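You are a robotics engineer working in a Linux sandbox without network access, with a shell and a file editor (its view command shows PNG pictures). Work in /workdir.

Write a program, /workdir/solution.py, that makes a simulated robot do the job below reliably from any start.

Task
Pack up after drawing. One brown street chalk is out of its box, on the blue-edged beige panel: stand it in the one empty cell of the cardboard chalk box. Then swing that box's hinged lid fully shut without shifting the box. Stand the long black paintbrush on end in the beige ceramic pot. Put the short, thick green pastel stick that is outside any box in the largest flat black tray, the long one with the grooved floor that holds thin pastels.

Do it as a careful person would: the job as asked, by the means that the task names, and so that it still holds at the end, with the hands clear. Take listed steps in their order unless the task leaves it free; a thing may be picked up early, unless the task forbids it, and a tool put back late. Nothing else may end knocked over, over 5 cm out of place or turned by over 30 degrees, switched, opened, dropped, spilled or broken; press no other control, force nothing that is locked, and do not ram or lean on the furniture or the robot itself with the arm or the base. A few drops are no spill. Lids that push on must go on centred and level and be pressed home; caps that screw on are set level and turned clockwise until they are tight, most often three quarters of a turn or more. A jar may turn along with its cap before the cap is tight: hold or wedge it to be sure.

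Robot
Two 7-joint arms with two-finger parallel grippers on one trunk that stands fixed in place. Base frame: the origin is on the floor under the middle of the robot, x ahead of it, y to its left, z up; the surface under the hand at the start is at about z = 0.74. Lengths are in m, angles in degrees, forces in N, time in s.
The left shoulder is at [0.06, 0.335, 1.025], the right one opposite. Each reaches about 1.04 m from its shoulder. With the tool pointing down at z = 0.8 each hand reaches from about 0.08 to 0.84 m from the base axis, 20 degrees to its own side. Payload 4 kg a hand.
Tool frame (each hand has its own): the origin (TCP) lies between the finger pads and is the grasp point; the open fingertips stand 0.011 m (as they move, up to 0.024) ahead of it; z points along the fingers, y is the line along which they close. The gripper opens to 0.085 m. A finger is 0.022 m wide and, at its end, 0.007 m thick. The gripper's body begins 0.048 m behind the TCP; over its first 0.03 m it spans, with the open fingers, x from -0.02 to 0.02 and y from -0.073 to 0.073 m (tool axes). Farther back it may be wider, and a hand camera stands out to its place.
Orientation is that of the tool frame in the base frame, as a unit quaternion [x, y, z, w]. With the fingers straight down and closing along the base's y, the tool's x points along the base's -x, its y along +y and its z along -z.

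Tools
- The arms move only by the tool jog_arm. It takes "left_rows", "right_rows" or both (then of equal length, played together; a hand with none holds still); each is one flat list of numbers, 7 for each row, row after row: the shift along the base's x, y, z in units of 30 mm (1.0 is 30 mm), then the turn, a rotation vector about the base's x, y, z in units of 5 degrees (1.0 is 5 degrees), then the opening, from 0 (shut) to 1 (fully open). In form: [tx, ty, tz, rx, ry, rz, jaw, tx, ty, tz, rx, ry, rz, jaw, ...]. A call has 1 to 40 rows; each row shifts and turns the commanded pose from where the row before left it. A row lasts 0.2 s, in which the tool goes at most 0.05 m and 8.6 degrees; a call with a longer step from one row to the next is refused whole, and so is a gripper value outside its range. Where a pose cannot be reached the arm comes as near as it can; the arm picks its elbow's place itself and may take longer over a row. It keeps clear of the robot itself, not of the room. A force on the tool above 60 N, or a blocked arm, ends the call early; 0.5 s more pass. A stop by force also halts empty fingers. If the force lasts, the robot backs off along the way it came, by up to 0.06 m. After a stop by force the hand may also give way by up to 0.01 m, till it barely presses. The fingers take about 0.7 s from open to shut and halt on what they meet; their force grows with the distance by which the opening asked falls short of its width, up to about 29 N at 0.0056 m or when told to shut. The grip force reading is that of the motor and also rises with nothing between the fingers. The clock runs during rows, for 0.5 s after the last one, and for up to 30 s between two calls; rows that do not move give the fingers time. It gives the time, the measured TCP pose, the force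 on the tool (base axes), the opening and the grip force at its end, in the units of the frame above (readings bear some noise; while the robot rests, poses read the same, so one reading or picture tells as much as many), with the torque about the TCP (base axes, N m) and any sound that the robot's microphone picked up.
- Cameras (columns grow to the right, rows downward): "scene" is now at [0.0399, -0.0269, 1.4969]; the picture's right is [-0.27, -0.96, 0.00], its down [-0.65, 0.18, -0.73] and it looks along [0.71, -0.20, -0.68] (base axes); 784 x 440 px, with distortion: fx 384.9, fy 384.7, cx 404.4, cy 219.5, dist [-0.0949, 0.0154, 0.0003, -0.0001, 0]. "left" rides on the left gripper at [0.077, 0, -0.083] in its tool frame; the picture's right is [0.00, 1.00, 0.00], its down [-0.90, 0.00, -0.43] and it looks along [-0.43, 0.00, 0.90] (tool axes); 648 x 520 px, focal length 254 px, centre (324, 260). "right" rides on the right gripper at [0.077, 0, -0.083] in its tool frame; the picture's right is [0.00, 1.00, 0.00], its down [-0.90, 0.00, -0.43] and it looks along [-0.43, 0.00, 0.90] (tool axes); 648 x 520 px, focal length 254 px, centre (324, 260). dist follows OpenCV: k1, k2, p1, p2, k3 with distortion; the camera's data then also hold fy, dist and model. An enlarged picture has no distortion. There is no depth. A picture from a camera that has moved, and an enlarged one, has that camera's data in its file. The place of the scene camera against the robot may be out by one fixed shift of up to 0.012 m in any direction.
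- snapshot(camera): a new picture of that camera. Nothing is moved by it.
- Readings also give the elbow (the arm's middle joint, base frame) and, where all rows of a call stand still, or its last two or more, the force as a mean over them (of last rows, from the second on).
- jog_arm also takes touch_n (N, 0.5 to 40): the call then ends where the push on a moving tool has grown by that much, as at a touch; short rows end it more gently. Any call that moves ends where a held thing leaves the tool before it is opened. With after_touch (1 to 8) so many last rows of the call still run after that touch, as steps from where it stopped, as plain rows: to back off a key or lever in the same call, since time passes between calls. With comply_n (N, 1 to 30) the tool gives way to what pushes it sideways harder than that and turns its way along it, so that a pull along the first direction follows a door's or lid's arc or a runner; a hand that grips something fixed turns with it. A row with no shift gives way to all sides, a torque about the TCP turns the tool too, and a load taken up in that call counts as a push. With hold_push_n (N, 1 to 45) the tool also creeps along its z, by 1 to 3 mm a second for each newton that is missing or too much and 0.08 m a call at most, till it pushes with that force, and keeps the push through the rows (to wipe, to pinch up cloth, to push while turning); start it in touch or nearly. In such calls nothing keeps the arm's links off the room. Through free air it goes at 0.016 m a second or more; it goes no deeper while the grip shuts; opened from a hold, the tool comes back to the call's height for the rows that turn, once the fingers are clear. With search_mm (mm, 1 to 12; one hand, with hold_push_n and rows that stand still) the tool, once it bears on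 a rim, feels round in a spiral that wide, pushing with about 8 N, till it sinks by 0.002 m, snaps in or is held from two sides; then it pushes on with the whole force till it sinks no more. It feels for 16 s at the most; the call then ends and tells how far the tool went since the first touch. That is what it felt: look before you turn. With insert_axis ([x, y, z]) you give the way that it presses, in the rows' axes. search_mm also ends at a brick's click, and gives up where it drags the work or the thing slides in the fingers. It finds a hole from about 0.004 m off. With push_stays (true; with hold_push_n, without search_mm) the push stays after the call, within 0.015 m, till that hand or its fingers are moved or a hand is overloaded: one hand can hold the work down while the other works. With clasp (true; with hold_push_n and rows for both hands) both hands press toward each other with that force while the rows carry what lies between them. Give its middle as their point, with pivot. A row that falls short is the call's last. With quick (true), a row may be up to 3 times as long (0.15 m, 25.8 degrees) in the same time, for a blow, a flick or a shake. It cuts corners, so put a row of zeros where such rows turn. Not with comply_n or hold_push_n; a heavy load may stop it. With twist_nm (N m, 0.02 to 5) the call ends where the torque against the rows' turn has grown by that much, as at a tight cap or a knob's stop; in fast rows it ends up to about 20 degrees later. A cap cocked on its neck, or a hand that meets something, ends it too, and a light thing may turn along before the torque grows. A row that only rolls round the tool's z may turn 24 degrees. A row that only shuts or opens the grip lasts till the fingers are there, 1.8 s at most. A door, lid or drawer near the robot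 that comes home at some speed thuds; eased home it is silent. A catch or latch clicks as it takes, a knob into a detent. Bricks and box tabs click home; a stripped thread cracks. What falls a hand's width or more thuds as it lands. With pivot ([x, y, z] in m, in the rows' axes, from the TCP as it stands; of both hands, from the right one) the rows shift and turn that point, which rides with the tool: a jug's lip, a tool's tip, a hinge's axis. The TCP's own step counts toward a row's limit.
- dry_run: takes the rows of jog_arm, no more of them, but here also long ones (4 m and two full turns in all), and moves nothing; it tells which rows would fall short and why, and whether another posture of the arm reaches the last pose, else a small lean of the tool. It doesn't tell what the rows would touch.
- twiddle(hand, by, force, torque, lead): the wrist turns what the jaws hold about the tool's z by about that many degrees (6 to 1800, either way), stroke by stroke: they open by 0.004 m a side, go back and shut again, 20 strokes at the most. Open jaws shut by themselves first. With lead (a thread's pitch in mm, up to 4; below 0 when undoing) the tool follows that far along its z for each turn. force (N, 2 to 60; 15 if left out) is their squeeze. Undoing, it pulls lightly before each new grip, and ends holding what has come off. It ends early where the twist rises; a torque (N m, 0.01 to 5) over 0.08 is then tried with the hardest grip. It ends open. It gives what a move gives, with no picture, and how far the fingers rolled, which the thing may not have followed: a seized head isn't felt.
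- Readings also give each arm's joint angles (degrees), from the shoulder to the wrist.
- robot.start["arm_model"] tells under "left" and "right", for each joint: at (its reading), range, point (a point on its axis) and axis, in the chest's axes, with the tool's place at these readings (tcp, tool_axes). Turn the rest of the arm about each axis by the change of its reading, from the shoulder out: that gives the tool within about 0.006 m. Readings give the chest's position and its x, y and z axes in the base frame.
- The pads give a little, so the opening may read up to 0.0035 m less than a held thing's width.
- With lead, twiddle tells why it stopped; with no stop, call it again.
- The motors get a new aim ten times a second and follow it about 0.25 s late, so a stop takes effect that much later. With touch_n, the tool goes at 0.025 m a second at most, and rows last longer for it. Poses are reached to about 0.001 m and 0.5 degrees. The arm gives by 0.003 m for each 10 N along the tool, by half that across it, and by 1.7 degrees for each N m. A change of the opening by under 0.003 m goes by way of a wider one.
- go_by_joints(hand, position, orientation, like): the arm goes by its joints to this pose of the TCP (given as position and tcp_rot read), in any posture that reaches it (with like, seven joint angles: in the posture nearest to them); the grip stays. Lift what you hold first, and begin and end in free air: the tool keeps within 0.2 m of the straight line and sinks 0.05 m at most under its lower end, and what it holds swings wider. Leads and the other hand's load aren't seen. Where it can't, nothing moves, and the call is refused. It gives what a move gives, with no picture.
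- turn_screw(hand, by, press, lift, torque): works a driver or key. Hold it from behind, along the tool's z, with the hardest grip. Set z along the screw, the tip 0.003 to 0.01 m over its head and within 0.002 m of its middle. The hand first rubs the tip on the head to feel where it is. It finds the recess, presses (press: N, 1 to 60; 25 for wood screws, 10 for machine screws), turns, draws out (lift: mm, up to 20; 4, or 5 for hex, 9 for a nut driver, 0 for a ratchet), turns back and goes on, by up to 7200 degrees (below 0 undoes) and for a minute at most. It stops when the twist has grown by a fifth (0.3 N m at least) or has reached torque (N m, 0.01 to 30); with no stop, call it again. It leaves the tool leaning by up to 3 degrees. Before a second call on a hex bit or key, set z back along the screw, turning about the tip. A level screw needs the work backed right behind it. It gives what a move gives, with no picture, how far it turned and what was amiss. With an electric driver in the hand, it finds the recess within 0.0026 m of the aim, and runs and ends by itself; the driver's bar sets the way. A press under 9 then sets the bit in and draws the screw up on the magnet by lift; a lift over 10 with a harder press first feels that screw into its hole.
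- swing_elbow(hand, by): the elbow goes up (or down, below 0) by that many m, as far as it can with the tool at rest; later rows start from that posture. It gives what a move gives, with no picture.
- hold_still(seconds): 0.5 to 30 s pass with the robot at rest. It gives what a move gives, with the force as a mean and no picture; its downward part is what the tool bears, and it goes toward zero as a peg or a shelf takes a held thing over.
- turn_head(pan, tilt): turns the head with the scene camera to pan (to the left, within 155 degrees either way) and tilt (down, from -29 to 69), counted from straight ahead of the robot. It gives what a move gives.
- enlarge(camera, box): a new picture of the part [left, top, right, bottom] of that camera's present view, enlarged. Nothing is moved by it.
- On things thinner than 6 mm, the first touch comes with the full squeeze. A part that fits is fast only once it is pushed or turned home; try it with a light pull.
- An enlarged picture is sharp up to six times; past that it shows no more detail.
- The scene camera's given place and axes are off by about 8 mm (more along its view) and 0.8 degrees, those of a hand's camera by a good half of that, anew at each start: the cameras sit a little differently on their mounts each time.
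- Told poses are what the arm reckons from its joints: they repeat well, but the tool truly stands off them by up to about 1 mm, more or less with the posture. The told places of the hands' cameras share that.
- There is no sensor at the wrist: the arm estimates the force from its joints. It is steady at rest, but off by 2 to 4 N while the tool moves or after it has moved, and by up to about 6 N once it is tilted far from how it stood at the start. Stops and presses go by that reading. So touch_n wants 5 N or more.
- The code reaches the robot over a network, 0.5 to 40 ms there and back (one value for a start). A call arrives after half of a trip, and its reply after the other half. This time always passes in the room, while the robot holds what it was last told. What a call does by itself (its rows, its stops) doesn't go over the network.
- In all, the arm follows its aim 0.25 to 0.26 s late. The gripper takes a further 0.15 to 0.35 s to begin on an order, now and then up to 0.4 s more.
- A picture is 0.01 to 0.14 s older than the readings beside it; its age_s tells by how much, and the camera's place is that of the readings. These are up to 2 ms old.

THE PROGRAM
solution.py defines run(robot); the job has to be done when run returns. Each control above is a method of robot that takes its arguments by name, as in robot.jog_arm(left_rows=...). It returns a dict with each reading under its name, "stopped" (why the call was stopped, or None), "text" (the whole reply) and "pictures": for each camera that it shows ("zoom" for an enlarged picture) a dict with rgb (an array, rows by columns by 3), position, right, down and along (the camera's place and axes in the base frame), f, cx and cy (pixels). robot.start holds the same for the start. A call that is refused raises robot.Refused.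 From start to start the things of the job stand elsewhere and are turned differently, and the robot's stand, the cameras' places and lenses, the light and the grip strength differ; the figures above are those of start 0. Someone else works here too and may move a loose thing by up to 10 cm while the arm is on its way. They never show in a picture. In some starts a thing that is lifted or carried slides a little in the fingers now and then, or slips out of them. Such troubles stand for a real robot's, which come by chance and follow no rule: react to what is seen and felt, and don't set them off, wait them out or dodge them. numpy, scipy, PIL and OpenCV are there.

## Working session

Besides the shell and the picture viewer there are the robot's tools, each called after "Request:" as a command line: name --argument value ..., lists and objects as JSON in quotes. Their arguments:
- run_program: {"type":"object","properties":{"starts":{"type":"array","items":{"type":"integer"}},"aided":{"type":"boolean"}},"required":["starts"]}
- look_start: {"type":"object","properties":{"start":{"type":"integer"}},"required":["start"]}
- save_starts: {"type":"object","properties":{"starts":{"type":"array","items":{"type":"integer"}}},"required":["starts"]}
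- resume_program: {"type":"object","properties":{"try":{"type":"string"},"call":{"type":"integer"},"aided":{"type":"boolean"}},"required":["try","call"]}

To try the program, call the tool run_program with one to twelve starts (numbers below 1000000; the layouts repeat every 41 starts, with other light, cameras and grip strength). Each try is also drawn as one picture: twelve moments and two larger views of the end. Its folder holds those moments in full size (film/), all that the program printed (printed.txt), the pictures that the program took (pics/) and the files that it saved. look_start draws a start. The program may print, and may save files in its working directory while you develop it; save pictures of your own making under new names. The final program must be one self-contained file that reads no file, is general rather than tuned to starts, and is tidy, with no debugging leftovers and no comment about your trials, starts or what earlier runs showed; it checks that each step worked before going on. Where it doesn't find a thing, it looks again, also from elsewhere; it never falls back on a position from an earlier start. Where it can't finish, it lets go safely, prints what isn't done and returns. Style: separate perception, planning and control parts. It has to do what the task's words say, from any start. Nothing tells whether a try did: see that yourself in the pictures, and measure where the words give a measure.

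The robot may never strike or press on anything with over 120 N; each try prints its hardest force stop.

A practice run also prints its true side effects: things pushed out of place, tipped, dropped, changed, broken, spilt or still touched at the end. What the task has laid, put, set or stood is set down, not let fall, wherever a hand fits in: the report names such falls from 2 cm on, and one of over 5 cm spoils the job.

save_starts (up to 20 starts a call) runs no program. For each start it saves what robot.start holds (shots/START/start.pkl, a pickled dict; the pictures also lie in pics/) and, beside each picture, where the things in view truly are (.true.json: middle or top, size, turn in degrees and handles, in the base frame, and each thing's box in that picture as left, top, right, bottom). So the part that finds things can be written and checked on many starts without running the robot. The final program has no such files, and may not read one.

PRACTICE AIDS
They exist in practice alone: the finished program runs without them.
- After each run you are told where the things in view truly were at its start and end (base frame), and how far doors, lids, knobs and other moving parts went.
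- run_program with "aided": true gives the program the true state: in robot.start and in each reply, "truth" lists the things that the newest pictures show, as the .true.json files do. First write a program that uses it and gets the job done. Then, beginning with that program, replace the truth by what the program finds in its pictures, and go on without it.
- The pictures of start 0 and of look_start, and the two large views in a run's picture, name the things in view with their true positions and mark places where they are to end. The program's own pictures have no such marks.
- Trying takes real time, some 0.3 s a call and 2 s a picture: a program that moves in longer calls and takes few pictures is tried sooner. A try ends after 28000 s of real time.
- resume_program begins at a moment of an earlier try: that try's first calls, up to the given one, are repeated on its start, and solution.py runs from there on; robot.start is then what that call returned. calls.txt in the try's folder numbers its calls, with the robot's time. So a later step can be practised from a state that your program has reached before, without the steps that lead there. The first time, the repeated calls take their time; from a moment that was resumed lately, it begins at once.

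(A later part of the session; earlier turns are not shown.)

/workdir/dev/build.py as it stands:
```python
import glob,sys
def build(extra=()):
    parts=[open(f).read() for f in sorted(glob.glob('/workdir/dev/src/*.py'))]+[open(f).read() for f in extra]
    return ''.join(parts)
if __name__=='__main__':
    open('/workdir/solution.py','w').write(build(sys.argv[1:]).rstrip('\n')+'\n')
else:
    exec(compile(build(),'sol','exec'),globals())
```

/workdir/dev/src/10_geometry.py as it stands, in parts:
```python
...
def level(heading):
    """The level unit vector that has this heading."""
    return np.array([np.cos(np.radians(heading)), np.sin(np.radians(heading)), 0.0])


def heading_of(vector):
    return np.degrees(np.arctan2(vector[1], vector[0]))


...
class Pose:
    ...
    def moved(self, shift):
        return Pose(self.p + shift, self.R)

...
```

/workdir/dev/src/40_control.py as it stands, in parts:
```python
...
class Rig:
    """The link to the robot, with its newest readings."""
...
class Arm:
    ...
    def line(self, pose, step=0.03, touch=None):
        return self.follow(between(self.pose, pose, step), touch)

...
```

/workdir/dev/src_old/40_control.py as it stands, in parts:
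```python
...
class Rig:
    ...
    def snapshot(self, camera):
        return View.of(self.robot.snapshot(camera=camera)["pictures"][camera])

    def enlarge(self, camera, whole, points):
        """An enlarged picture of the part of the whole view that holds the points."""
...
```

View /tmp/m.png

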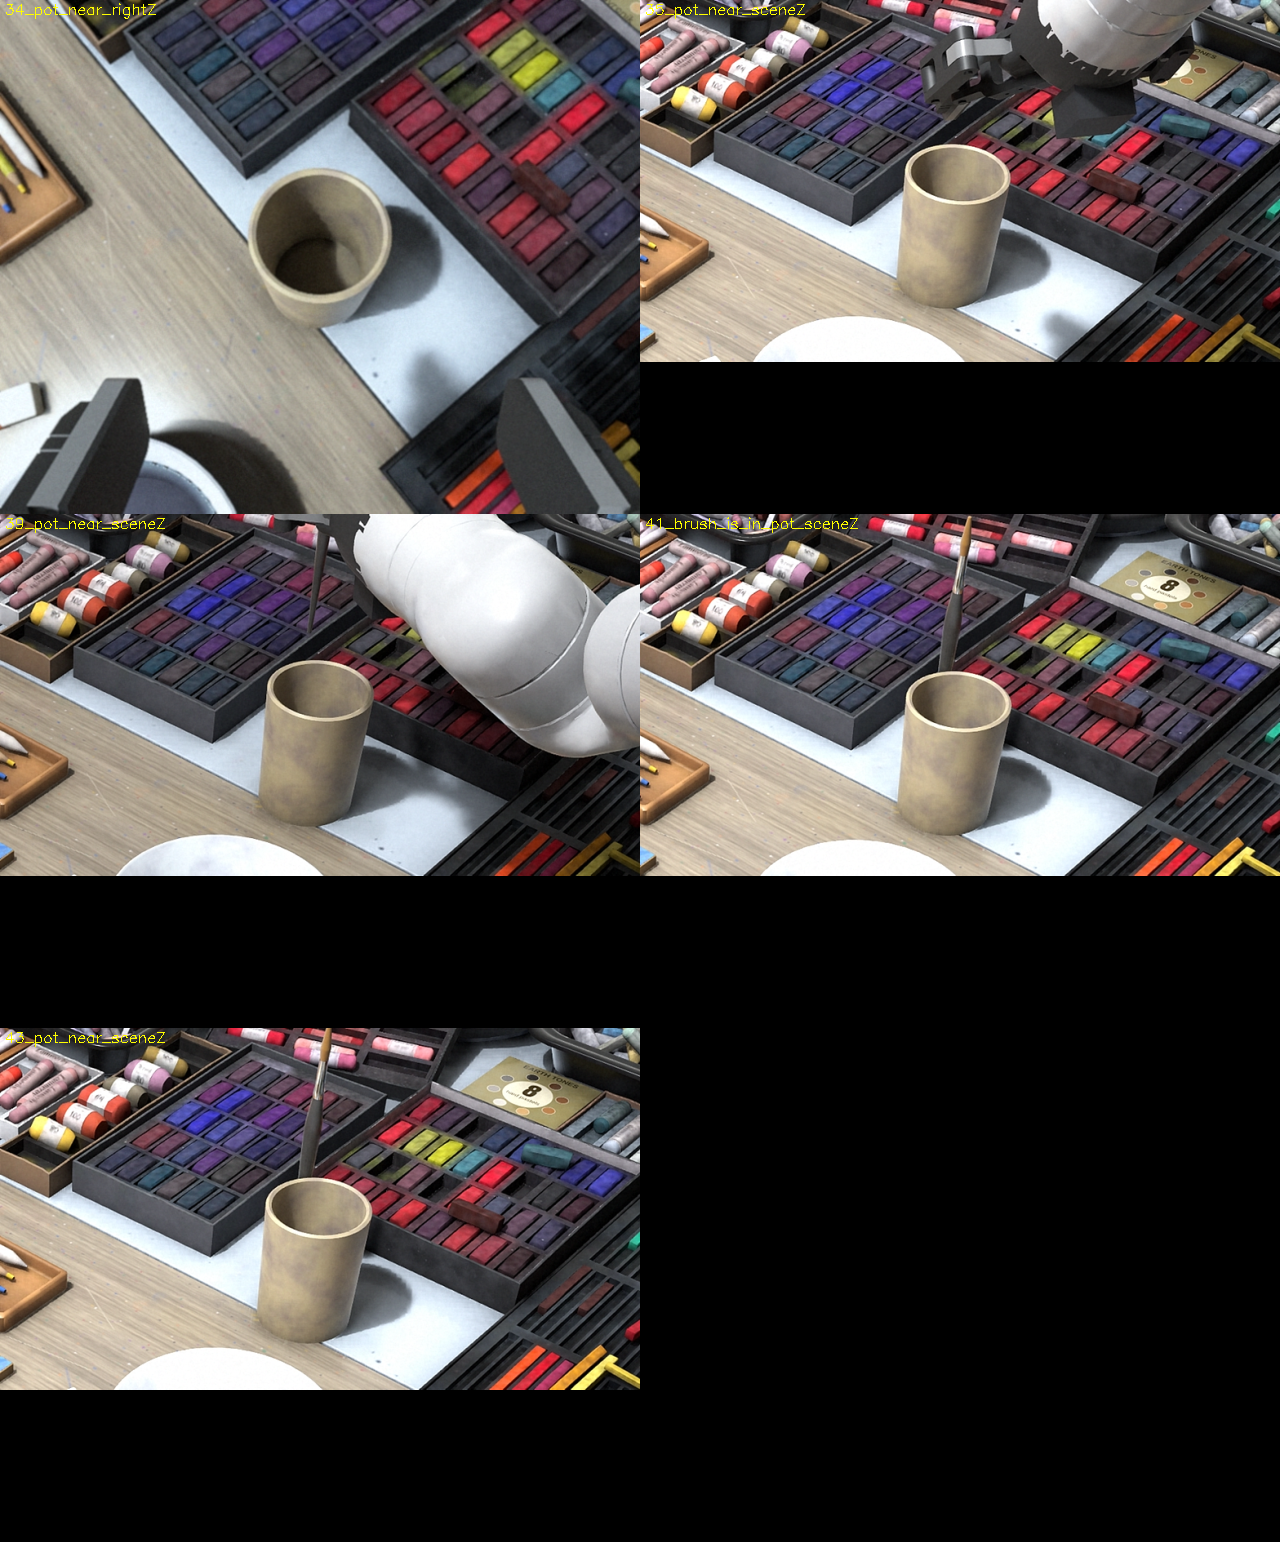

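```bash
cd /workdir/runs; for d in 016_start12 018_*; do echo == $d; grep -E "TRUE (bristle|pencil pot|soft half)|SOUND|FAILED|plan_transfer|insert_chalk|chalk_at_box|black_in" $d/log.txt | cut -c1-170; done
```

```text
== 016_start12
[0 c0 p0]  TRUE bristle brush [0.702, -0.095, 0.746] 38.0 0 
[0 c0 p0]  TRUE pencil pot [0.965, -0.262, 0.788] -116.0 0 
[0 c0 p0]  TRUE soft half stick [0.518, 0.013, 0.747] 130.0 0 
[40 c17 p12]   plan_transfer -> None 
[40 c17 p12]   plan_transfer -> Grasp(270,28,True,0.000) j[ -3.  60.   5.  37. -63.  49.  74.] goal[0.8488 0.3312 0.759 ] cpu5
[79 c33 p16]   plan_transfer -> Grasp(0,35.0,True,-0.027) j[ 15.  49.  -9.  56.  65.  63. -89.] goal[0.6338 0.1869 0.9264] 
[111 c47 p21]   chalk_at_box -> Rod([ 0.0092 -0.0001  0.0342] h-0.1 t56.4) 
[113 c50 p23]   chalk_at_box -> Rod([0.0094 0.0001 0.0339] h1.8 t56.9) 
[129 c59 p23]   insert_chalk -> True 
[208 c89 p35]   plan_transfer -> None 
[208 c89 p35]   plan_transfer -> Grasp(0,60,True,-0.040) j[ 43.  33.  49.  79. -48.  59.  51.] goal[ 0.4872 -0.1206  0.768 ] 
[236 c106 p38]    TRUE bristle brush [0.516, -0.092, 0.746] 44.0 0 tool[ 4.1 -1.5 74.1] w0.0201
[236 c106 p39]   plan_transfer -> Grasp(180,90,False,0.025) j[ 47.  36.  39.  61. -22.  90.  31.] goal[ 0.9786 -0.2628  0.9899] 
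[264 c119 p42]    TRUE bristle brush [0.991, -0.262, 0.959] 2.0 73 tool[-25.5  -0.   19.7] w0.0123
[283 c126 p43]   TRUE bristle brush [0.993, -0.258, 0.839] 6.0 57 
[283 c127 p45]   black_in_pot -> 0.168 
[283 c135 p53]   plan_transfer -> Grasp(0,70,True,0.000) j[ 21.  42. -13.  48. -11.  94. 100.] goal[ 0.8145 -0.429   0.78  ] 
[323 c153 p56]   TRUE soft half stick [0.815, -0.428, 0.759] 30.0 0 
== 018_start1
[0 c0 p0]  TRUE bristle brush [0.679, -0.099, 0.746] -132.0 0 
[0 c0 p0]  TRUE pencil pot [0.986, -0.129, 0.788] -78.0 0 
[0 c0 p0]  TRUE soft half stick [0.559, 0.181, 0.747] 80.0 0 
[40 c17 p12]   plan_transfer -> None 
[40 c17 p12]   plan_transfer -> Grasp(270,28,True,0.000) j[ -0.  61.  15.  36. -71.  51.  74.] goal[0.8488 0.3312 0.759 ] 
[76 c33 p16]   plan_transfer -> Grasp(0,35.0,True,-0.027) j[ 21.  49.   4.  55.  54.  60. -86.] goal[0.6325 0.1866 0.9264] 
[106 c47 p21]   chalk_at_box -> Rod([0.0095 0.0003 0.034 ] h-0.3 t55.1) 
[109 c50 p23]   chalk_at_box -> Rod([ 0.01   -0.0002  0.0335] h3.0 t56.1) 
[110 c53 p25]   chalk_at_box -> Rod([0.0094 0.     0.0342] h-0.3 t55.0) 
[111 c56 p27]   chalk_at_box -> Rod([ 0.0102 -0.0001  0.0332] h2.6 t55.9) 
[129 c68 p27]   insert_chalk -> True 
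[176 c80 p29]   SOUND ['heard: thud']
[209 c98 p39]   plan_transfer -> Grasp(180,80,False,0.025) j[ 32.  44.  43.  47. 144. -90.  47.] goal[ 0.9985 -0.126   0.9952] 
[249 c112 p42]    TRUE bristle brush [1.012, -0.123, 0.96] 12.0 78 tool[-26.4  -0.7  26.4] w0.0124
[268 c119 p43]   TRUE bristle brush [1.012, -0.121, 0.84] 14.0 57 
[268 c119 p43]   TRUE pencil pot [0.986, -0.128, 0.788] -78.0 0 
[268 c120 p45]   black_in_pot -> 0.165 
[268 c128 p53]   plan_transfer -> Grasp(270,40,True,0.000) j[ 51.  50. -35.  56.  77.  84. -97.] goal[ 0.8131 -0.4257  0.7766] 
[283 c132 p54]   plan_transfer -> Grasp(266,60,True,0.000) j[ 55.  49.  -9.  39.  36.  85. -75.] goal[ 0.8175 -0.4268  0.7787] 
[292 c136 p55]   plan_transfer -> Grasp(266,40,True,0.000) j[ 52.  51. -35.  53.  77.  86. -97.] goal[ 0.8131 -0.4257  0.7766] 
[333 c154 p58]   TRUE soft half stick [0.822, -0.428, 0.759] 79.0 0 
== 018_start15
[0 c0 p0]  TRUE bristle brush [0.682, -0.125, 0.746] 41.0 0 
[0 c0 p0]  TRUE pencil pot [0.952, -0.235, 0.788] 111.0 0 
[0 c0 p0]  TRUE soft half stick [0.397, 0.079, 0.747] -108.0 0 
[40 c17 p12]   plan_transfer -> None 
[40 c17 p12]   plan_transfer -> Grasp(270,28,True,0.000) j[ -1.  60.  11.  37. -69.  51.  75.] goal[0.8488 0.3312 0.759 ] 
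[76 c33 p16]   plan_transfer -> Grasp(0,35.0,True,-0.027) j[ 15.  49. -10.  55.  65.  65. -89.] goal[0.6339 0.1865 0.9264] 
[106 c47 p21]   chalk_at_box -> Rod([0.01   0.0001 0.0351] h2.9 t56.0) 
[109 c50 p23]   chalk_at_box -> Rod([0.0103 0.0001 0.0343] h2.8 t56.0) 
[125 c60 p23]   insert_chalk -> True 
[170 c72 p25]   SOUND ['heard: thud']
[204 c90 p35]   plan_transfer -> None 
[204 c90 p35]   plan_transfer -> Grasp(0,80,True,-0.030) j[ 27.  40.  28.  52. -23.  84.  34.] goal[ 0.4953 -0.1131  0.7673] 
[232 c107 p38]    TRUE bristle brush [0.518, -0.092, 0.746] 43.0 0 tool[18.8  0.2 66. ] w0.0208
[232 c107 p39]   plan_transfer -> Grasp(180,80,False,0.025) j[ 44.  45.  42.  44. -24. 106.  28.] goal[ 0.9657 -0.2304  0.9952] 
[261 c120 p42]    TRUE bristle brush [0.98, -0.231, 0.962] 7.0 79 tool[-25.1   1.3  24.8] w0.0125
[280 c127 p43]   TRUE bristle brush [0.979, -0.231, 0.839] 9.0 57 
[280 c128 p45]   black_in_pot -> 0.163 
[280 c136 p53]   plan_transfer -> Grasp(90,60,True,0.000) j[ 30.  47. -19.  44. -12. 105. 117.] goal[ 0.8176 -0.419   0.7787] 
[328 c155 p56]   TRUE soft half stick [0.82, -0.424, 0.759] 29.0 0 
== 018_start2
[0 c0 p0]  TRUE bristle brush [0.718, -0.09, 0.746] -133.0 0 
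[0 c0 p0]  TRUE pencil pot [0.966, -0.211, 0.788] 9.0 0 
[0 c0 p0]  TRUE soft half stick [0.482, -0.132, 0.747] -78.0 0 
[38 c17 p12]   plan_transfer -> None 
[38 c17 p12]   plan_transfer -> Grasp(270,28,True,0.000) j[ -0.  60.  13.  38. -71.  52.  76.] goal[0.8488 0.3312 0.759 ] 
[72 c33 p16]   plan_transfer -> Grasp(0,35.0,True,-0.027) j[ 26.  49.  18.  56.  43.  55. -81.] goal[0.6317 0.1857 0.9264] 
[102 c47 p21]   chalk_at_box -> Rod([ 0.009  -0.0005  0.034 ] h2.8 t56.1) 
[105 c50 p23]   chalk_at_box -> Rod([ 0.0092 -0.      0.0334] h2.8 t56.2) 
[121 c60 p23]   insert_chalk -> True 
[196 c90 p35]   plan_transfer -> None 
[196 c90 p35]   plan_transfer -> Grasp(180,80,True,0.075) j[ -0.  45. -39.  46.  23.  86.  21.] goal[ 0.3872 -0.0601  0.7673] 
[225 c107 p38]    TRUE bristle brush [0.465, -0.029, 0.746] -158.0 0 
[225 c107 p39]   plan_transfer -> Grasp(180,80,False,0.025) j[   6.   23.  -49.   86. -157.  -71.  -36.] goal[ 0.9827 -0.2101  0.9952] cpu3
[265 c121 p42]    TRUE bristle brush [0.997, -0.209, 0.96] 12.0 78 tool[-27.9   0.2  25.9] w0.0123
[284 c128 p43]   TRUE bristle brush [0.993, -0.203, 0.839] 13.0 58 
[284 c128 p43]   TRUE pencil pot [0.967, -0.211, 0.788] 8.0 0 
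[284 c129 p45]   black_in_pot -> 0.177 
[284 c137 p53]   plan_transfer -> Grasp(0,70,True,0.000) j[ 16.  21.   7.  83. -23.  79. 100.] goal[ 0.8225 -0.431   0.78  ] 
[327 c155 p56]   TRUE soft half stick [0.826, -0.429, 0.759] -150.0 0 
== 018_start3
[0 c0 p0]  TRUE bristle brush [0.714, -0.134, 0.746] -132.0 0 
[0 c0 p0]  TRUE pencil pot [0.974, -0.132, 0.788] -135.0 0 
[0 c0 p0]  TRUE soft half stick [0.499, -0.122, 0.747] 136.0 0 
[39 c17 p12]   plan_transfer -> None 
[39 c17 p12]   plan_transfer -> Grasp(278,28,True,0.000) j[  2.  60.  12.  37. -66.  42.  67.] goal[0.8789 0.3013 0.759 ] 
[55 c21 p13]   plan_transfer -> None 
[55 c21 p13]   plan_transfer -> Grasp(282,28,True,0.000) j[  4.  60.  14.  37. -66.  42.  66.] goal[0.8789 0.3013 0.759 ] 
[79 c37 p17]   plan_transfer -> Grasp(0,35.0,True,-0.027) j[ 13.  46.  -8.  62.  65.  49. -83.] goal[0.6685 0.1513 0.9264] 
[109 c51 p22]   chalk_at_box -> Rod([0.0101 0.0005 0.0355] h0.5 t59.5) 
[111 c54 p24]   chalk_at_box -> Rod([0.0095 0.     0.0348] h2.0 t60.3) 
[128 c64 p24]   insert_chalk -> True 
[208 c94 p36]   plan_transfer -> Grasp(180,80,False,0.025) j[ 24.  48.  40.  38. 144. -93.  48.] goal[ 0.9875 -0.129   0.9952] 
[247 c108 p39]    TRUE bristle brush [1.002, -0.127, 0.962] 15.0 78 tool[-25.1   0.5  25.1] w0.0124
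[267 c115 p40]   TRUE bristle brush [1.003, -0.126, 0.853] 15.0 78 
[267 c116 p42]   black_in_pot -> 0.129 
[267 c124 p50]   plan_transfer -> Grasp(0,70,True,0.000) j[  4.  33. -20.  66.  -8.  91. 113.] goal[ 0.849 -0.46   0.78 ] 
[309 c142 p53]   TRUE soft half stick [0.854, -0.46, 0.759] 0.0 0 
== 018_start7
[0 c0 p0]  TRUE bristle brush [0.679, -0.099, 0.746] -132.0 0 
[0 c0 p0]  TRUE pencil pot [0.984, -0.246, 0.788] 40.0 0 
[0 c0 p0]  TRUE soft half stick [0.56, -0.192, 0.747] -67.0 0 
[39 c17 p12]   plan_transfer -> None 
[39 c17 p12]   plan_transfer -> Grasp(270,40,True,0.000) j[  2.  55.  12.  38. -52.  56.  61.] goal[0.8477 0.3323 0.7605] 
[56 c21 p13]   plan_transfer -> None 
[56 c21 p13]   plan_transfer -> Grasp(270,28,True,0.000) j[ -3.  60.  12.  37. -71.  56.  78.] goal[0.8488 0.3312 0.759 ] 
[83 c37 p17]   plan_transfer -> Grasp(0,35.0,True,-0.027) j[ 21.  49.   4.  55.  54.  60. -86.] goal[0.6322 0.187  0.9264] 
[114 c51 p22]   chalk_at_box -> Rod([ 0.0094 -0.0003  0.0389] h1.7 t61.4) 
[116 c54 p24]   chalk_at_box -> Rod([ 0.0098 -0.0007  0.0383] h1.9 t61.9) 
[131 c62 p24]   insert_chalk -> True 
[179 c74 p26]   SOUND ['heard: thud']
[212 c92 p36]   plan_transfer -> Grasp(180,90,False,0.025) j[   7.   50.  -43.   37. -148. -100.   18.] goal[ 1.0005 -0.2436  0.9912] 
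[246 c106 p39]    TRUE bristle brush [1.02, -0.243, 0.964] 166.0 92 tool[-22.7   1.6  24.6] w0.0125
[266 c113 p40]   TRUE bristle brush [1.019, -0.243, 0.85] 179.0 92 
[266 c113 p40]   TRUE pencil pot [0.98, -0.246, 0.788] 41.0 0 
[266 c114 p42]   black_in_pot -> 0.000 
[326 c150 p67]   stand_brush FAILED the brush isn't found
[339 c153 p69]   black_in_pot -> 0.000 
[393 c186 p93]   stand_brush FAILED the brush isn't found
[405 c189 p95]   black_in_pot -> 0.000 
[460 c223 p120]   stand_brush FAILED the brush isn't found
[472 c226 p122]   black_in_pot -> 0.000 
[472 c234 p130]   plan_transfer -> Grasp(180,70,False,0.000) j[26. 28. -2. 71. 21. 81. 85.] goal[ 0.8241 -0.43    0.78  ] 
[516 c252 p133]   TRUE soft half stick [0.826, -0.43, 0.759] -14.0 0 
== 018_start8
[0 c0 p0]  TRUE bristle brush [0.679, -0.099, 0.746] -132.0 0 
[0 c0 p0]  TRUE pencil pot [0.96, -0.222, 0.788] 17.0 0 
[0 c0 p0]  TRUE soft half stick [0.532, 0.026, 0.747] -136.0 0 
[38 c17 p12]   plan_transfer -> None 
[38 c17 p12]   plan_transfer -> Grasp(274,28,True,0.000) j[ -2.  60.   5.  38. -62.  45.  72.] goal[0.8788 0.3612 0.759 ] cpu5
[76 c33 p16]   plan_transfer -> Grasp(0,35.0,True,-0.027) j[ 22.  51.  16.  52.  42.  53. -76.] goal[0.6324 0.1862 0.9264] 
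[104 c47 p21]   chalk_at_box -> Rod([ 0.01   -0.0002  0.0344] h3.0 t56.4) 
[106 c50 p23]   chalk_at_box -> Rod([ 0.0097 -0.0001  0.0343] h2.5 t56.1) 
[123 c61 p23]   insert_chalk -> True 
[198 c91 p35]   plan_transfer -> Grasp(180,80,False,0.025) j[  12.   42.  -11.   46.    2.   84. -150.] goal[ 0.9737 -0.2203  0.9952] 
[231 c105 p38]    TRUE bristle brush [0.988, -0.219, 0.965] 8.0 78 tool[-24.3  -0.2  24.8] w0.0125
[251 c112 p39]   TRUE bristle brush [0.99, -0.218, 0.853] 7.0 78 
[251 c113 p41]   black_in_pot -> 0.118 
[251 c120 p48]   plan_transfer -> Grasp(0,70,True,0.000) j[ 63.  29.  46.  79. -31.  64.  32.] goal[ 0.8195 -0.431   0.78  ] cpu5
[291 c138 p51]   TRUE soft half stick [0.823, -0.429, 0.759] -149.0 0 
```

```bash
cd /workdir/dev; cat src/21_outlines.py; cat src/30_planning.py
```

```text
# ======================================================================================
# Perception: fitting outlines to pictures
# ======================================================================================

@dataclass
class Outline:
    """Points on a model's lines, with the direction along the line and across it at each.

    Across the line the picture gets brighter ("rise"), has a thin bright line ("ridge") or just changes ("step").
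    If there is a `paint`, the tones before the line have to pass that test.
    """
    points: np.ndarray
    along: np.ndarray
    across: np.ndarray
    look: str
    paint: object = None

    @staticmethod
    def of_lines(lines, look, spacing=0.003):
        """From (start, end, across) straight lines."""
        parts = []
        for start, end, across in np.array(lines, float):
            count = max(round(np.linalg.norm(end - start) / spacing), 2)
            points = start + np.outer((np.arange(count) + 0.5) / count, end - start)
            parts.append(np.broadcast_arrays(points, unit(end - start), across))
        return Outline(*np.concatenate(parts, axis=1), look)

    def carried(self, pose):
        return replace(self, points=pose.apply(self.points), along=self.along @ pose.R.T, across=self.across @ pose.R.T)


def locate(view, outline, reach):
    """Looks up to `reach` across the outline for its lines.

    Gives the pixels found, the normals there scaled to metres a pixel, and the contrast.
    """
    pixels = view.project(outline.points)
    tangent = view.project(outline.points + 1e-4 * outline.along) - pixels
    tangent /= np.linalg.norm(tangent, axis=1, keepdims=True) + 1e-12
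    normal = tangent[:, ::-1] * [1, -1]
    normal *= np.where(((view.project(outline.points + 1e-4 * outline.across) - pixels) * normal).sum(1) < 0, -1, 1)[:, None]
    size = np.linalg.norm(outline.points - view.camera.p, axis=1, keepdims=True) / view.focal[0]
    span = max(reach / np.median(size), 2.0)
    offsets = np.arange(-np.ceil(span) - 5, np.ceil(span) + 5.1, 0.5)
    places = pixels[:, None] + offsets[:, None] * normal[:, None]
    colours = np.mean([sample_pixels(view.rgb, places + side * tangent[:, None]) for side in (-2, -1, 0, 1, 2)], axis=0)
    profile = np.sqrt(colours + 8.0)
    if outline.look == "ridge":
        width = max(1.2 * DIVIDER_THICKNESS / np.median(size), 2.0)
        response = -ndimage.gaussian_filter1d(profile.mean(2), width, axis=1, order=2) * width ** 2 * 2
    else:
        slope = ndimage.gaussian_filter1d(profile, 2.0, axis=1, order=1) * 5
        response = slope.mean(2) if outline.look == "rise" else np.linalg.norm(slope, axis=2) / 3 ** 0.5
    peaks = (response == ndimage.maximum_filter1d(response, 3, axis=1)) & (abs(offsets) <= span)
    if outline.paint:
        painted = outline.paint(*view.tones(colours))
        peaks &= np.roll(painted, 5, axis=1) & np.roll(painted, 9, axis=1)
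    best = np.clip(np.argmax(peaks * response * (1 - 0.5 * (offsets / span) ** 2), axis=1), 1, len(offsets) - 2)
    rows = np.arange(len(best))
    before, top, after = (response[rows, best + step] for step in (-1, 0, 1))
    shift = offsets[best] + 0.25 * (before - after) / np.minimum(before - 2 * top + after, -1e-6)
    return pixels + shift[:, None] * normal, normal * size, top * peaks[rows, best] * view.shows(outline.points, 4)


def fit_outlines(model, spreads, reaches, noise=0.0003):
    """Fits the parameters of model(parameters) -> [(view, outline, seen)] from zero, each within about its spread.

    Gives the parameters and the share of the outline that is met by a line in the picture.
    """
    spreads = np.array(spreads, float)
    scaled = np.zeros(len(spreads))
    for reach in reaches:
        found = [(locate(view, outline, reach), seen(view, outline)) for view, outline, seen in model(scaled * spreads)]
        masks = [visible & (contrast > 0.35) for (_, _, contrast), visible in found]

        def misses(values):
            return np.concatenate([((view.project(outline.points) - pixels) * normal).sum(1)[mask] for (view, outline, _),
                                   ((pixels, normal, _), _), mask in zip(model(values * spreads), found, masks)])

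        scale = max(reach / 4, noise)
        for _ in range(3):
            miss = misses(scaled)
            slopes = np.column_stack([(misses(scaled + step) - miss) / 0.01 for step in 0.01 * np.eye(len(scaled))])
            for _ in range(4):
                weights = 0.15 / (scale ** 2 + miss ** 2)
                change = -np.linalg.solve(slopes.T @ (slopes * weights[:, None]) + np.eye(len(scaled)),
                                          slopes.T @ (weights * miss) + scaled)
                scaled, miss = scaled + change, miss + slopes @ change
    return scaled * spreads, (abs(miss) < 2 * noise).sum() / max(sum(visible.sum() for _, visible in found), 1)


def hidden(view, points, rods):
    """Which points lie behind one of the rods, as the camera sees them."""
    mask = np.zeros(len(points), bool)
    for rod in rods:
        start, end = points - rod.centre, view.camera.p - rod.centre
        high, rise = start @ rod.axis, (end - start) @ rod.axis
        flat, run = start - np.outer(high, rod.axis), end - start - np.outer(rise, rod.axis)
        passes = np.sort((np.array([[-0.5], [0.5]]) * rod.length - high) / np.where(abs(rise) < 1e-9, 1e-9, rise), axis=0)
        nearest = np.clip(-(flat * run).sum(1) / (run * run).sum(1), *np.clip(passes, 0, 1))
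        mask |= (passes[1] > 0) & (np.linalg.norm(flat + nearest[:, None] * run, axis=1) < rod.radius + 0.001)
    return mask


def rod_outline(rod, eye, paint):
    """The silhouette of a round rod as seen from a point."""
    away = eye - rod.centre
    flat = away - rod.axis * (away @ rod.axis)
    front, side = unit(flat), unit(np.cross(rod.axis, flat))
    graze = np.arccos(min(rod.radius / np.linalg.norm(flat), 1.0))
    parts = []
    for sign in (-1, 1):
        outward = np.cos(graze) * front + sign * np.sin(graze) * side
        parts.append(np.broadcast_arrays(rod.at(np.linspace(-0.45, 0.45, 36) * rod.length) + rod.radius * outward, rod.axis, outward))
    for sign in (-1, 1):
        face_seen = (eye - rod.at(sign * rod.length / 2)) @ rod.axis * sign > 0
        angles = np.linspace(-1, 1, 11)[:, None] + np.pi * face_seen
        outward = np.cos(angles) * front + np.sin(angles) * side
        parts.append(np.broadcast_arrays(rod.at(sign * rod.length / 2) + rod.radius * outward,
                                         np.cross(rod.axis, outward), sign * rod.axis))
    return Outline(*np.concatenate(parts, axis=1), "step", paint)


def all_seen(view, outline):
    return view.shows(outline.points, 4)


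def finger_blockers(tool, opening):
    """Rods that stand for the fingers and their links where these hide something."""
    half, lead = opening / 2, fingertip_lead(opening)
    limbs = [([0, half + 0.011, lead], [0, half + 0.011, lead - 0.04], 0.0105),
             ([0, half + 0.02, lead - 0.03], [0, 0.055, -0.08], 0.019)]
    return [Rod.between(*tool.apply(np.array([a, b]) * [1, side, 1]), radius) for a, b, radius in limbs for side in (1, -1)]


def fit_chalk(views, chalk, spreads, reaches):
    """Fits the chalk's place and direction to its silhouettes. Gives the chalk and how well it fits."""
    def placed(values):
        return replace(chalk, centre=chalk.centre + values[:3], axis=turn(values[3:]) @ chalk.axis)

    def model(values):
        seen = replace(placed(values), length=CHALK_LENGTH - 2 * CHALK_BEVEL, radius=CHALK_RADIUS + 0.0001)
        return [(view, rod_outline(seen, view.camera.p, chalk_brown), all_seen) for view in views]

    values, share = fit_outlines(model, spreads, reaches)
    return placed(values), share


def finger_outline():
    """The silhouette of the wide open fingertips as the hand's camera sees them, in the tool frame."""
    x, inner, outer, tip = 0.0094, FULL_OPENING / 2, FULL_OPENING / 2 + 0.0082, fingertip_lead(FULL_OPENING)
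    lines = (([x, inner, tip], [x, outer, tip], [0, 0, 1]),
             ([x - 0.001, inner, tip], [0.002 - x, inner, tip], [0, 0, 1]),
             ([-x, inner, tip - 0.003], [-x, inner, tip - 0.032], [-1, 0, 0]),
             ([x, outer, tip], [x, outer, tip - 0.009], [0, 1, 0]))
    return Outline.of_lines([np.array(line) * [1, side, 1] for side in (1, -1) for line in lines], "rise", 0.001)


def fit_camera_to_fingers(view, tool):
    """The view with the hand's camera where the wide open fingertips show it to be, and how well they fit."""
    fingers = finger_outline().carried(tool)
    light = cv2.GaussianBlur(np.log(view.rgb.mean(2, dtype=np.float32) + 10), (0, 0), 1.2)
    ticks = np.arange(-0.0135, 0.014, 0.0015)
    shifts = np.array(list(itertools.product(ticks, repeat=3)))[:, None]
    outside, inside = (view.sample(fingers.points + side * fingers.across - shifts, light) for side in (0.0015, -0.0015))
    rough = replace(view, camera=view.camera.moved(shifts[np.clip(outside - inside, -1, 1).mean(1).argmax(), 0]))
    values, share = fit_outlines(lambda values: [(rough.nudged(values), fingers, all_seen)],
                                 HAND_CAMERA_SPREAD, (0.002, 0.0015, 0.001))
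    return rough.nudged(values), share



# ======================================================================================
# Planning: the arm
# ======================================================================================

MAX_REACH = 0.729       # shoulder to wrist, with the elbow still a little bent
EASY_REACH = 0.70
ENTRY_Z = 1.05          # the hand changes posture only at this height, above all things
ELBOW_ROOM = 0.50       # the elbows keep this near to the robot's middle, since the room beside it isn't seen
TIP_GAP = 0.0018        # fingertips stay this far above what a thing lies on

# Signs and offsets of the joint angles that keep the tool in place: shoulder and wrist can each be flipped.
TWINS = [([1, shoulder, 1, 1, 1, wrist, 1], 90 * np.array([1 - shoulder, 0, 1 - shoulder, 0, 1 - wrist, 0, 1 - wrist]))
         for shoulder in (1, -1) for wrist in (1, -1)]


class Chain:
    """Kinematics of one arm. Like the real arm, it follows a path with the least joint motion."""

    def __init__(self, model, chest):
        self.zero = np.array(model["at"], float)
        self.limits = np.array(model["range"], float)
        self.axes = np.array([unit(chest.R @ axis) for axis in model["axis"]])
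        self.anchors = chest.apply(model["point"])
        self.tool = chest @ Pose(np.array(model["tcp"]), Rotation.from_matrix(np.array(model["tool_axes"]).T).as_matrix())
        self.shoulder = self.anchors[1]
        self.hand_length = np.linalg.norm(self.tool.p - self.anchors[5])

    def frames(self, joints):
        """The tool's pose, and a point on each joint with its axis."""
        R, t, points, axes = np.eye(3), np.zeros(3), [], []
        for axis, anchor, angle in zip(self.axes, self.anchors, joints - self.zero):
            points.append(R @ anchor + t)
            axes.append(R @ axis)
            R = R @ turn(axis * angle)
            t = points[-1] - R @ anchor
        return Pose(t, R) @ self.tool, np.array(points), np.array(axes)

    def jacobian(self, tool, points, axes):
        return np.vstack([np.cross(axes, tool.p - points).T, axes.T * self.hand_length])

    def solve(self, joints, pose, rounds=6):
        """The nearest joint angles that give a pose, with the joints' points; None if it isn't reached."""
        for _ in range(rounds):
            tool, points, axes = self.frames(joints)
            error = np.r_[pose.p - tool.p, self.hand_length * cv2.Rodrigues(pose.R @ tool.R.T)[0].ravel()]
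            if np.linalg.norm(error) < 7e-4:
                return joints, points
            J = self.jacobian(tool, points, axes)
            change = np.degrees(J.T @ np.linalg.solve(J @ J.T + 2e-5 * np.eye(6), error))
            joints = joints + change * min(1.0, 25 / np.abs(change).max())
        return None

    def margin(self, joints):
        return min((joints - self.limits[:, 0]).min(), (self.limits[:, 1] - joints).min())

    def reach(self, pose):
        return np.linalg.norm(pose.p - self.hand_length * pose.R[:, 2] - self.shoulder)

    def drawn_in(self, pose, reach=EASY_REACH):
        """The pose, shifted level towards the shoulder until it is within reach."""
        inward = unit((self.shoulder - pose.p + self.hand_length * pose.R[:, 2]) * [1, 1, 0])
        for _ in range(100):
            if self.reach(pose) <= reach:
                break
            pose = pose.moved(0.004 * inward)
        return pose

    def strain(self, joints, points):
        """How awkward a posture is: a low elbow, a joint near its limit, a straight wrist."""
        shoulder, elbow, wrist = points[1], points[3], points[5]
        line = unit(wrist - shoulder)
        swivel = angle_between(elbow - shoulder - line * ((elbow - shoulder) @ line), UP - line * line[2])
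        rolls = np.abs(joints[[0, 2, 4, 6]]).max()
        return ((swivel / 60) ** 2 + (max(rolls - 135, 0) / 30) ** 2 + (max(abs(joints[5]) - 100, 0) / 15) ** 2
                + (max(30 - abs(joints[5]), 0) / 20) ** 2 + 0.15 * (joints[5] < 0) + (joints[0] / 300) ** 2)

    def postures(self, pose):
        """Joint angles that give a pose, from all round the elbow's circle, easiest first."""
        joints = self.zero
        for step in between(self.tool, pose):
            joints = (self.solve(joints, step) or (joints,))[0]
        start = self.solve(joints, pose, 30)
        if start is None:
            return []
        circle = [start]
        for sense in (1, -1):
            joints, along = start[0], None
            for _ in range(14):
                idle = np.linalg.svd(self.jacobian(*self.frames(joints)))[2][-1]
                along = idle * (sense if along is None else np.sign(idle @ along))
                step = self.solve(joints + 18 * along, pose)
                if step is None:
                    break
                joints = step[0]
                circle.append(step)
        found = [(wrapped(joints * signs + offsets), points) for joints, points in circle for signs, offsets in TWINS]
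        found = [(self.strain(joints, points), joints) for joints, points in found if self.margin(joints) > 6]
        easiest = [joints for _, joints in sorted(found, key=lambda item: item[0])[:12]]
        return [step[0] for step in (self.solve(joints, pose, 12) for joints in easiest) if step]


def between(start, end, step=0.03, step_angle=6.0, long_way=False):
    """Poses from start (left out) to end: a straight line, an even swing of the fingers, an even roll."""
    tip = swing(start.R[:, 2], end.R[:, 2])
    rest = (turn(tip) @ start.R).T @ end.R
    roll = np.degrees(np.arctan2(rest[1, 0], rest[0, 0]))
    if long_way:
        roll -= 360 * np.sign(roll)
    count = max(np.linalg.norm(end.p - start.p) / step, np.hypot(np.linalg.norm(tip), roll) / step_angle, 1)
    parts = np.linspace(0, 1, int(np.ceil(count)) + 1)[1:]
    return [Pose(start.p + (end.p - start.p) * s, turn(tip * s) @ start.R @ turn(UP * roll * s)) for s in parts]


# ======================================================================================
# Planning: keeping clear
# ======================================================================================

def block(xs, ys, zs, spacing=0.014):
    """Points over the faces of a block."""
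    ticks = [np.linspace(a, b, int(abs(b - a) / spacing) + 2) for a, b in (xs, ys, zs)]
    points = np.stack(np.meshgrid(*ticks, indexing="ij"), -1)
    outer = np.ones(points.shape[:3], bool)
    outer[1:-1, 1:-1, 1:-1] = False
    return points[outer]


def finger_points(opening):
    half, lead = opening / 2, fingertip_lead(opening)
    pad = (-PAD_HALF_WIDTH, PAD_HALF_WIDTH)
    finger = np.vstack([block(pad, (half, half + PAD_THICKNESS), (lead - 0.006, lead)),
                        block(pad, (half, half + 0.013), (lead - 0.04, lead - 0.006))])
    return np.vstack([finger, finger * [1, -1, 1]])


def hand_points(opening):
    """Points over the hand, in the tool frame."""
    half, lead = opening / 2, fingertip_lead(opening)
    joint, knuckle = np.array([0, half + 0.025, lead - 0.042]), np.array([0, 0.061 + 0.15 * opening, -0.065])
    edge = np.vstack([np.linspace(joint, knuckle, 5), np.linspace(knuckle, knuckle - [0, 0, 0.025], 3)])
    links = np.vstack([edge * [1, side, 1] + [x, 0, 0] for side in (1, -1) for x in (-0.018, 0, 0.018)])
    wrist = Rod(np.array([0, 0, -0.18]), UP, 0.17, 0.038).surface(10, 14)
    return np.vstack([finger_points(opening), links, wrist,
                      block((-0.02, 0.02), (-0.04, 0.04), (-0.095, -0.048), 0.02),
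                      block((-0.055, -0.035), (-0.02, 0.02), (-0.12, -0.083)),
                      block((0.064, 0.097), (-0.014, 0.014), (-0.113, -0.082)),
                      block((0.04, 0.076), (-0.047, 0.047), (-0.165, -0.142), 0.02)])


class Relief:
    """The height of the things that stand on the desk, widened by several margins."""

    def __init__(self, box, columns):
        self.grid = Grid.over(-0.2, 1.4, -0.9, 0.9, 0.004)
        ground = self.grid.points(0.0)
        height = np.full(self.grid.shape, DESK_Z, np.float32)
        for centre, radius, top in columns:
            inside = np.linalg.norm(ground[..., :2] - centre[:2], axis=-1) < radius
            height[inside] = np.maximum(height[inside], top)
        if box is not None:
            local = box.pose.inverse().apply(ground)
            height[(abs(local[..., 0]) < BOX_WIDTH / 2) & (abs(local[..., 1]) < BOX_DEPTH / 2)] = HINGE_Z
            along, radius = np.meshgrid(np.linspace(-0.5, 0.5, 80) * BOX_WIDTH, np.linspace(0, LID_LENGTH, 60))
            lid = box.lid_point(along, radius, box.lid_angle)
            np.maximum.at(height, self.grid.index(lid), lid[..., 2])
        self.near, self.wide, self.far = (cv2.dilate(height, self.grid.disc(margin)) for margin in (0.007, 0.02, 0.06))

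    def clearance(self, points, heights=None):
        heights = self.near if heights is None else heights
        return (points[:, 2] - heights[self.grid.index(points)]).min()

    def crowding(self, points):
        """0 where points keep well clear of all that stands on the desk, up to 1 where they come close."""
        heights = self.wide[self.grid.index(points)]
        tall = heights > DESK_Z + 0.001
        return float(np.clip((heights + 0.015 - points[:, 2])[tall].max(initial=0) / 0.015, 0, 1))

    def arm_clears(self, joints_at):
        links = np.vstack([np.linspace(joints_at[2], joints_at[3], 4), np.linspace(joints_at[3], joints_at[5], 9)])
        return self.clearance(links, self.far) > 0.065 and joints_at[3][2] > DESK_Z + 0.22


class Router:
    """Finds paths that one arm can follow without touching anything.

    Plans are made without slack. They are carried out with it, as the arm never quite takes the planned posture.
    """

    def __init__(self, chain, relief, slack=False):
        self.chain, self.relief, self.slack = chain, relief, slack

    def fits(self, pose, body):
        return self.chain.reach(pose) <= MAX_REACH and self.relief.clearance(pose.apply(body)) > -0.001

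    def sound(self, before, joints, points):
        """Whether a step keeps off the joints' limits, whips no joint round and leaves the arm clear."""
        margin, whip, elbow = (1, 22, ELBOW_ROOM + 0.04) if self.slack else (5, 14, ELBOW_ROOM)
        return (self.chain.margin(joints) > margin and abs(joints - before)[::2].max() < whip
                and abs(points[3, 1]) < elbow and self.relief.arm_clears(points))

    def trace(self, joints, poses, body):
        """The joint angles at the end of a path and the worst strain on the way; None if it can't be done."""
        strain = 0.0
        for pose in poses:
            step = self.chain.solve(joints, pose) if self.fits(pose, body) else None
            if step is None or not self.sound(joints, *step):
                return None
            joints = step[0]
            strain = max(strain, self.chain.strain(*step))
        return joints, strain

    def route(self, joints, start, waypoints, body):
        """A path through waypoints, rolling whichever way the wrist allows: (poses, joints, strain) or None."""
        if not waypoints:
            return [], joints, 0.0
        for long_way in (False, True)[:1 + (start.gap_to(waypoints[0])[1] > 60)]:
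            poses = [self.chain.drawn_in(pose, max(EASY_REACH, self.chain.reach(start), self.chain.reach(waypoints[0])))
                     for pose in between(start, waypoints[0], long_way=long_way)]
            leg = self.trace(joints, poses, body)
            rest = leg and self.route(leg[0], waypoints[0], waypoints[1:], body)
            if rest:
                return poses + rest[0], rest[1], max(leg[1], rest[2])
        return None

    def above(self, pose, height):
        return self.chain.drawn_in(pose.raised(height), max(EASY_REACH, min(self.chain.reach(pose), MAX_REACH) - height / 5))

    def entry(self, pose):
        return self.chain.drawn_in(pose.raised(max(ENTRY_Z - pose.p[2], 0)))

    def ways_in(self, pose, body):
        """Ways to come down on a pose from its entry, as (joints at the pose, joints at the entry, strain)."""
        stops = [self.above(pose, height) for height in (0.04, 0.12) if pose.p[2] + height < ENTRY_Z]
        for joints in self.chain.postures(pose)[:8:2] if self.fits(pose, body) else ():
            up = self.route(joints, pose, [*stops, self.entry(pose)], body)
            down = up and self.route(up[1], self.entry(pose), [*stops[::-1], pose], body)
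            if down:
                yield down[1], up[1], down[2]

    def carry(self, joints, start, end, body, shun=()):
        """The lowest clear path from one pose to another, going round the (centre, radius) spots to shun."""
        ways = [[]] + [[centre + side * (radius + 0.04) * unit(np.cross(end.p - start.p, UP))]
                       for centre, radius in shun for side in (1, -1)]
        ways.sort(key=lambda way: (crosses([start.p, *way, end.p], shun), path_length([start.p, *way, end.p])))
        for way, z in itertools.product(ways, np.arange(max(start.p[2], end.p[2]), ENTRY_Z + 0.05, 0.035)):
            first, last = self.above(start, z - start.p[2]), self.above(end, z - end.p[2])
            middle = [self.chain.drawn_in(Pose(np.r_[point[:2], z], last.R)) for point in way]
            found = self.route(joints, start, [first, *middle, last, end], body)
            if found and all(self.relief.crowding(pose.apply(body)) < 0.7 for pose in found[0]
                             if min(np.linalg.norm((pose.p - anchor.p)[:2]) for anchor in (start, end)) > 0.04):
                return found
        return None


def path_length(points):
    return np.linalg.norm(np.diff(np.array(points)[:, :2], axis=0), axis=1).sum()


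def crosses(points, spots):
    line = np.vstack([np.linspace(a[:2], b[:2], 30) for a, b in zip(points, points[1:])])
    return any(np.linalg.norm(line - centre[:2], axis=1).min() < radius for centre, radius in spots)
```

```bash
cd /workdir/dev; cat exp1.py; sed -n 100,110p ../runs/018_start7/calls.txt | cut -c1-150;  sed -n 100,108p ../runs/018_start8/calls.txt | cut -c1-150; grep -n "p3[89]\]" ../runs/018_start8/log.txt | cut -c1-140
```

```text
np.set_printoptions(suppress=True, precision=4)
def run(robot):
    rig=Rig(robot); arm=rig.right; arm.jaw=0.0
    held=Grasp(180,90,False,0.025).held(BRUSH.lying(np.array([.5,0,0]),0,DESK_Z)); pot=np.array([0.9645,-0.263,0.835]); heading=heading_of(arm.pose.R[:,2])
    def pose(off,lean,gap):
        R = aim(heading, lean, True)
        shaft = UP * np.cos(np.radians(lean)) + level(heading) * np.sin(np.radians(lean))
        R = turn(swing(R @ held.axis, shaft)) @ R
        return Pose(np.r_[pot[:2], POT_FLOOR_Z + gap] + off * level(heading) - R @ held.at(-held.length / 2), R)
    def true(tag):
        for t in robot.snapshot(camera='scene')['truth']:
            if t['name'] in('bristle brush','pencil pot'): print(tag,t['name'],t['centre'],t['yaw'],t['tilt'],end='; ')
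        print()
    for off,lean in TRIALS:
        arm.line(pose(off-0.006,lean,0.008),0.01,5); arm.line(pose(off-0.006,lean,0.003),0.002,5); arm.line(pose(off,lean,0.003),0.002)
        print(arm.line(pose(off,lean,-0.008),0.0015,5)); true('down')
        arm.set_opening(arm.width+0.012); arm.line(arm.pose.moved(-0.08*arm.pose.R[:,2]),0.015); true('free'); rig.wait(20); true('later')
TRIALS=[(0.008,11.5)]
100 232.2 s jog_arm
101 232.3 s snapshot
102 235.1 s jog_arm
103 236.3 s jog_arm
104 245.1 s jog_arm
105 246.5 s jog_arm
106 246.5 s enlarge
107 251.4 s jog_arm
108 254.2 s jog_arm
109 255.9 s jog_arm
110 257.8 s jog_arm
100 217.9 s snapshot
101 220.7 s jog_arm
102 221.9 s jog_arm
103 230.5 s jog_arm
104 231.4 s jog_arm
105 231.4 s enlarge
106 236.3 s jog_arm
107 239.0 s jog_arm
108 241.1 s jog_arm
117:[218 c100 p38]    measure_lying -> Rod([ 0.6763 -0.0979  0.746 ] h-131.2 t0.0) 
118:[218 c100 p38]   straddle -> True 
119:[222 c102 p38]   pick_up -> None 
120:[231 c105 p38]    TRUE bristle brush [0.988, -0.219, 0.965] 8.0 78 tool[-24.3  -0.2  24.8] w0.0125
121:[231 c105 p38]    TRUE square pastel [1.093, -0.195, 0.757] -44.0 0 
122:[231 c105 p39]   pot_near -> [ 0.961 -0.223  0.835] 
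123:[236 c106 p39]    guarded False miss [-1.2 -0.6  0. ] at [ 0.9731 -0.2208  0.8945] w 0.0125
124:[239 c107 p39]    guarded False miss [1.3 0.5 5.6] at [ 0.9756 -0.2197  0.8841] w 0.0125
125:[239 c107 p39]   lower -> None 
126:[243 c109 p39]  stand_brush -> None cpu14
127:[251 c112 p39]   TRUE bristle brush [0.99, -0.218, 0.853] 7.0 78 
```

```bash
cd /workdir/dev; cat > exp2.py <<'E'

import pickle
def run(robot):
    rig=Rig(robot); arm=rig.right; arm.jaw=0.0; n=[0]
    def keep(r,tag):
        for k,p in r['pictures'].items():
            p=dict(p); p['png']=cv2.imencode('.png',p.pop('rgb')[...,::-1])[1]
            T={t['name']:t for t in r.get('truth',[])}
            pickle.dump(dict(pic=p,T=T,now=T,state={k:v for k,v in rig.readings.items() if k not in('pictures','truth','text')}),open(f'{n[0]:02d}_{tag}.pkl','wb')); n[0]+=1
    start=arm.pose; back=-level(heading_of(start.R[:,2]))
    for d in (0,0.05,0.10):
        arm.line(start.moved(d*back))
        keep(robot.snapshot(camera='right'),f'w{d}')
        keep(robot.enlarge(camera='right',box=[224,320,424,480]),f'z{d}')
E
python3 build.py exp2.py
```

```text
(no output)
```

Request:
resume_program --try "018_start7" --call 105 --aided true

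```text
start 7: the program ran to its end; ended at 250 s after 9 calls; force stops 0; side effects: brush is still touched; picture: runs/019_start7/film.png
truly, at the start (base frame, m): street chalk middle [0.969, 0.212, 0.761], turned -135.0 degrees; empty cell of the chalk box top [0.641, 0.178, 0.743], turned -135.0 degrees; chalk box lid middle [0.7, 0.078, 0.875], turned to 101.0 degrees (shut 0.0, open 112.0); bristle brush middle [0.679, -0.099, 0.746], turned -132.0 degrees; pencil pot middle [0.984, -0.246, 0.788], turned 40.0 degrees; soft half stick middle [0.56, -0.192, 0.747], turned -67.0 degrees; electric pencil sharpener middle [0.601, -0.297, 0.801], turned -135.0 degrees; street chalk middle [0.579, 0.116, 0.778], turned -149.0 degrees; street chalk middle [0.6, 0.137, 0.778], turned -149.0 degrees; street chalk middle [0.599, 0.096, 0.778], turned -149.0 degrees; street chalk middle [0.621, 0.157, 0.778], turned -149.0 degrees; street chalk middle [0.62, 0.117, 0.778], turned -149.0 degrees; street chalk middle [0.619, 0.076, 0.778], turned -149.0 degrees; street chalk middle [0.641, 0.137, 0.778], turned -149.0 degrees; shavings tray middle [0.592, -0.288, 0.765], turned -135.0 degrees; street chalk middle [0.64, 0.097, 0.779], turned -149.0 degrees
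truly, at the end (base frame, m): street chalk middle [0.641, 0.178, 0.778], turned -96.0 degrees; empty cell of the chalk box top [0.641, 0.178, 0.743], turned -135.0 degrees; chalk box lid middle [0.649, 0.129, 0.816], turned to -0.0 degrees (shut 0.0, open 112.0); bristle brush middle [0.921, -0.252, 0.963], turned 167.0 degrees; pencil pot middle [0.984, -0.246, 0.788], turned 40.0 degrees; soft half stick middle [0.56, -0.192, 0.747], turned -67.0 degrees; slotted pastel tray top [0.938, -0.541, 0.752], turned -135.0 degrees; water bowl middle [0.799, -0.155, 0.771], turned -135.0 degrees; hard pastel middle [0.883, -0.372, 0.751], turned -45.0 degrees; hard pastel middle [0.875, -0.379, 0.751], turned -45.0 degrees; hard pastel middle [0.866, -0.387, 0.751], turned -45.0 degrees; hard pastel middle [0.874, -0.408, 0.757], turned 132.0 degrees; hard pastel middle [0.864, -0.414, 0.756], turned 133.0 degrees; square pastel middle [1.038, -0.375, 0.757], turned -45.0 degrees; square pastel middle [1.055, -0.358, 0.757], turned -44.0 degrees; square pastel middle [1.055, -0.389, 0.769], turned -133.0 degrees
truly, parts that move: chalk box lid turns from 0 (shut) to 112 (open) degrees: 101 at the start, -0 to 101 on the way, -0 at the end; fixative spray trigger turns from 0 (shut) to 20 (open) degrees: -0 at the start, -0 to -0 on the way, -0 at the end
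```

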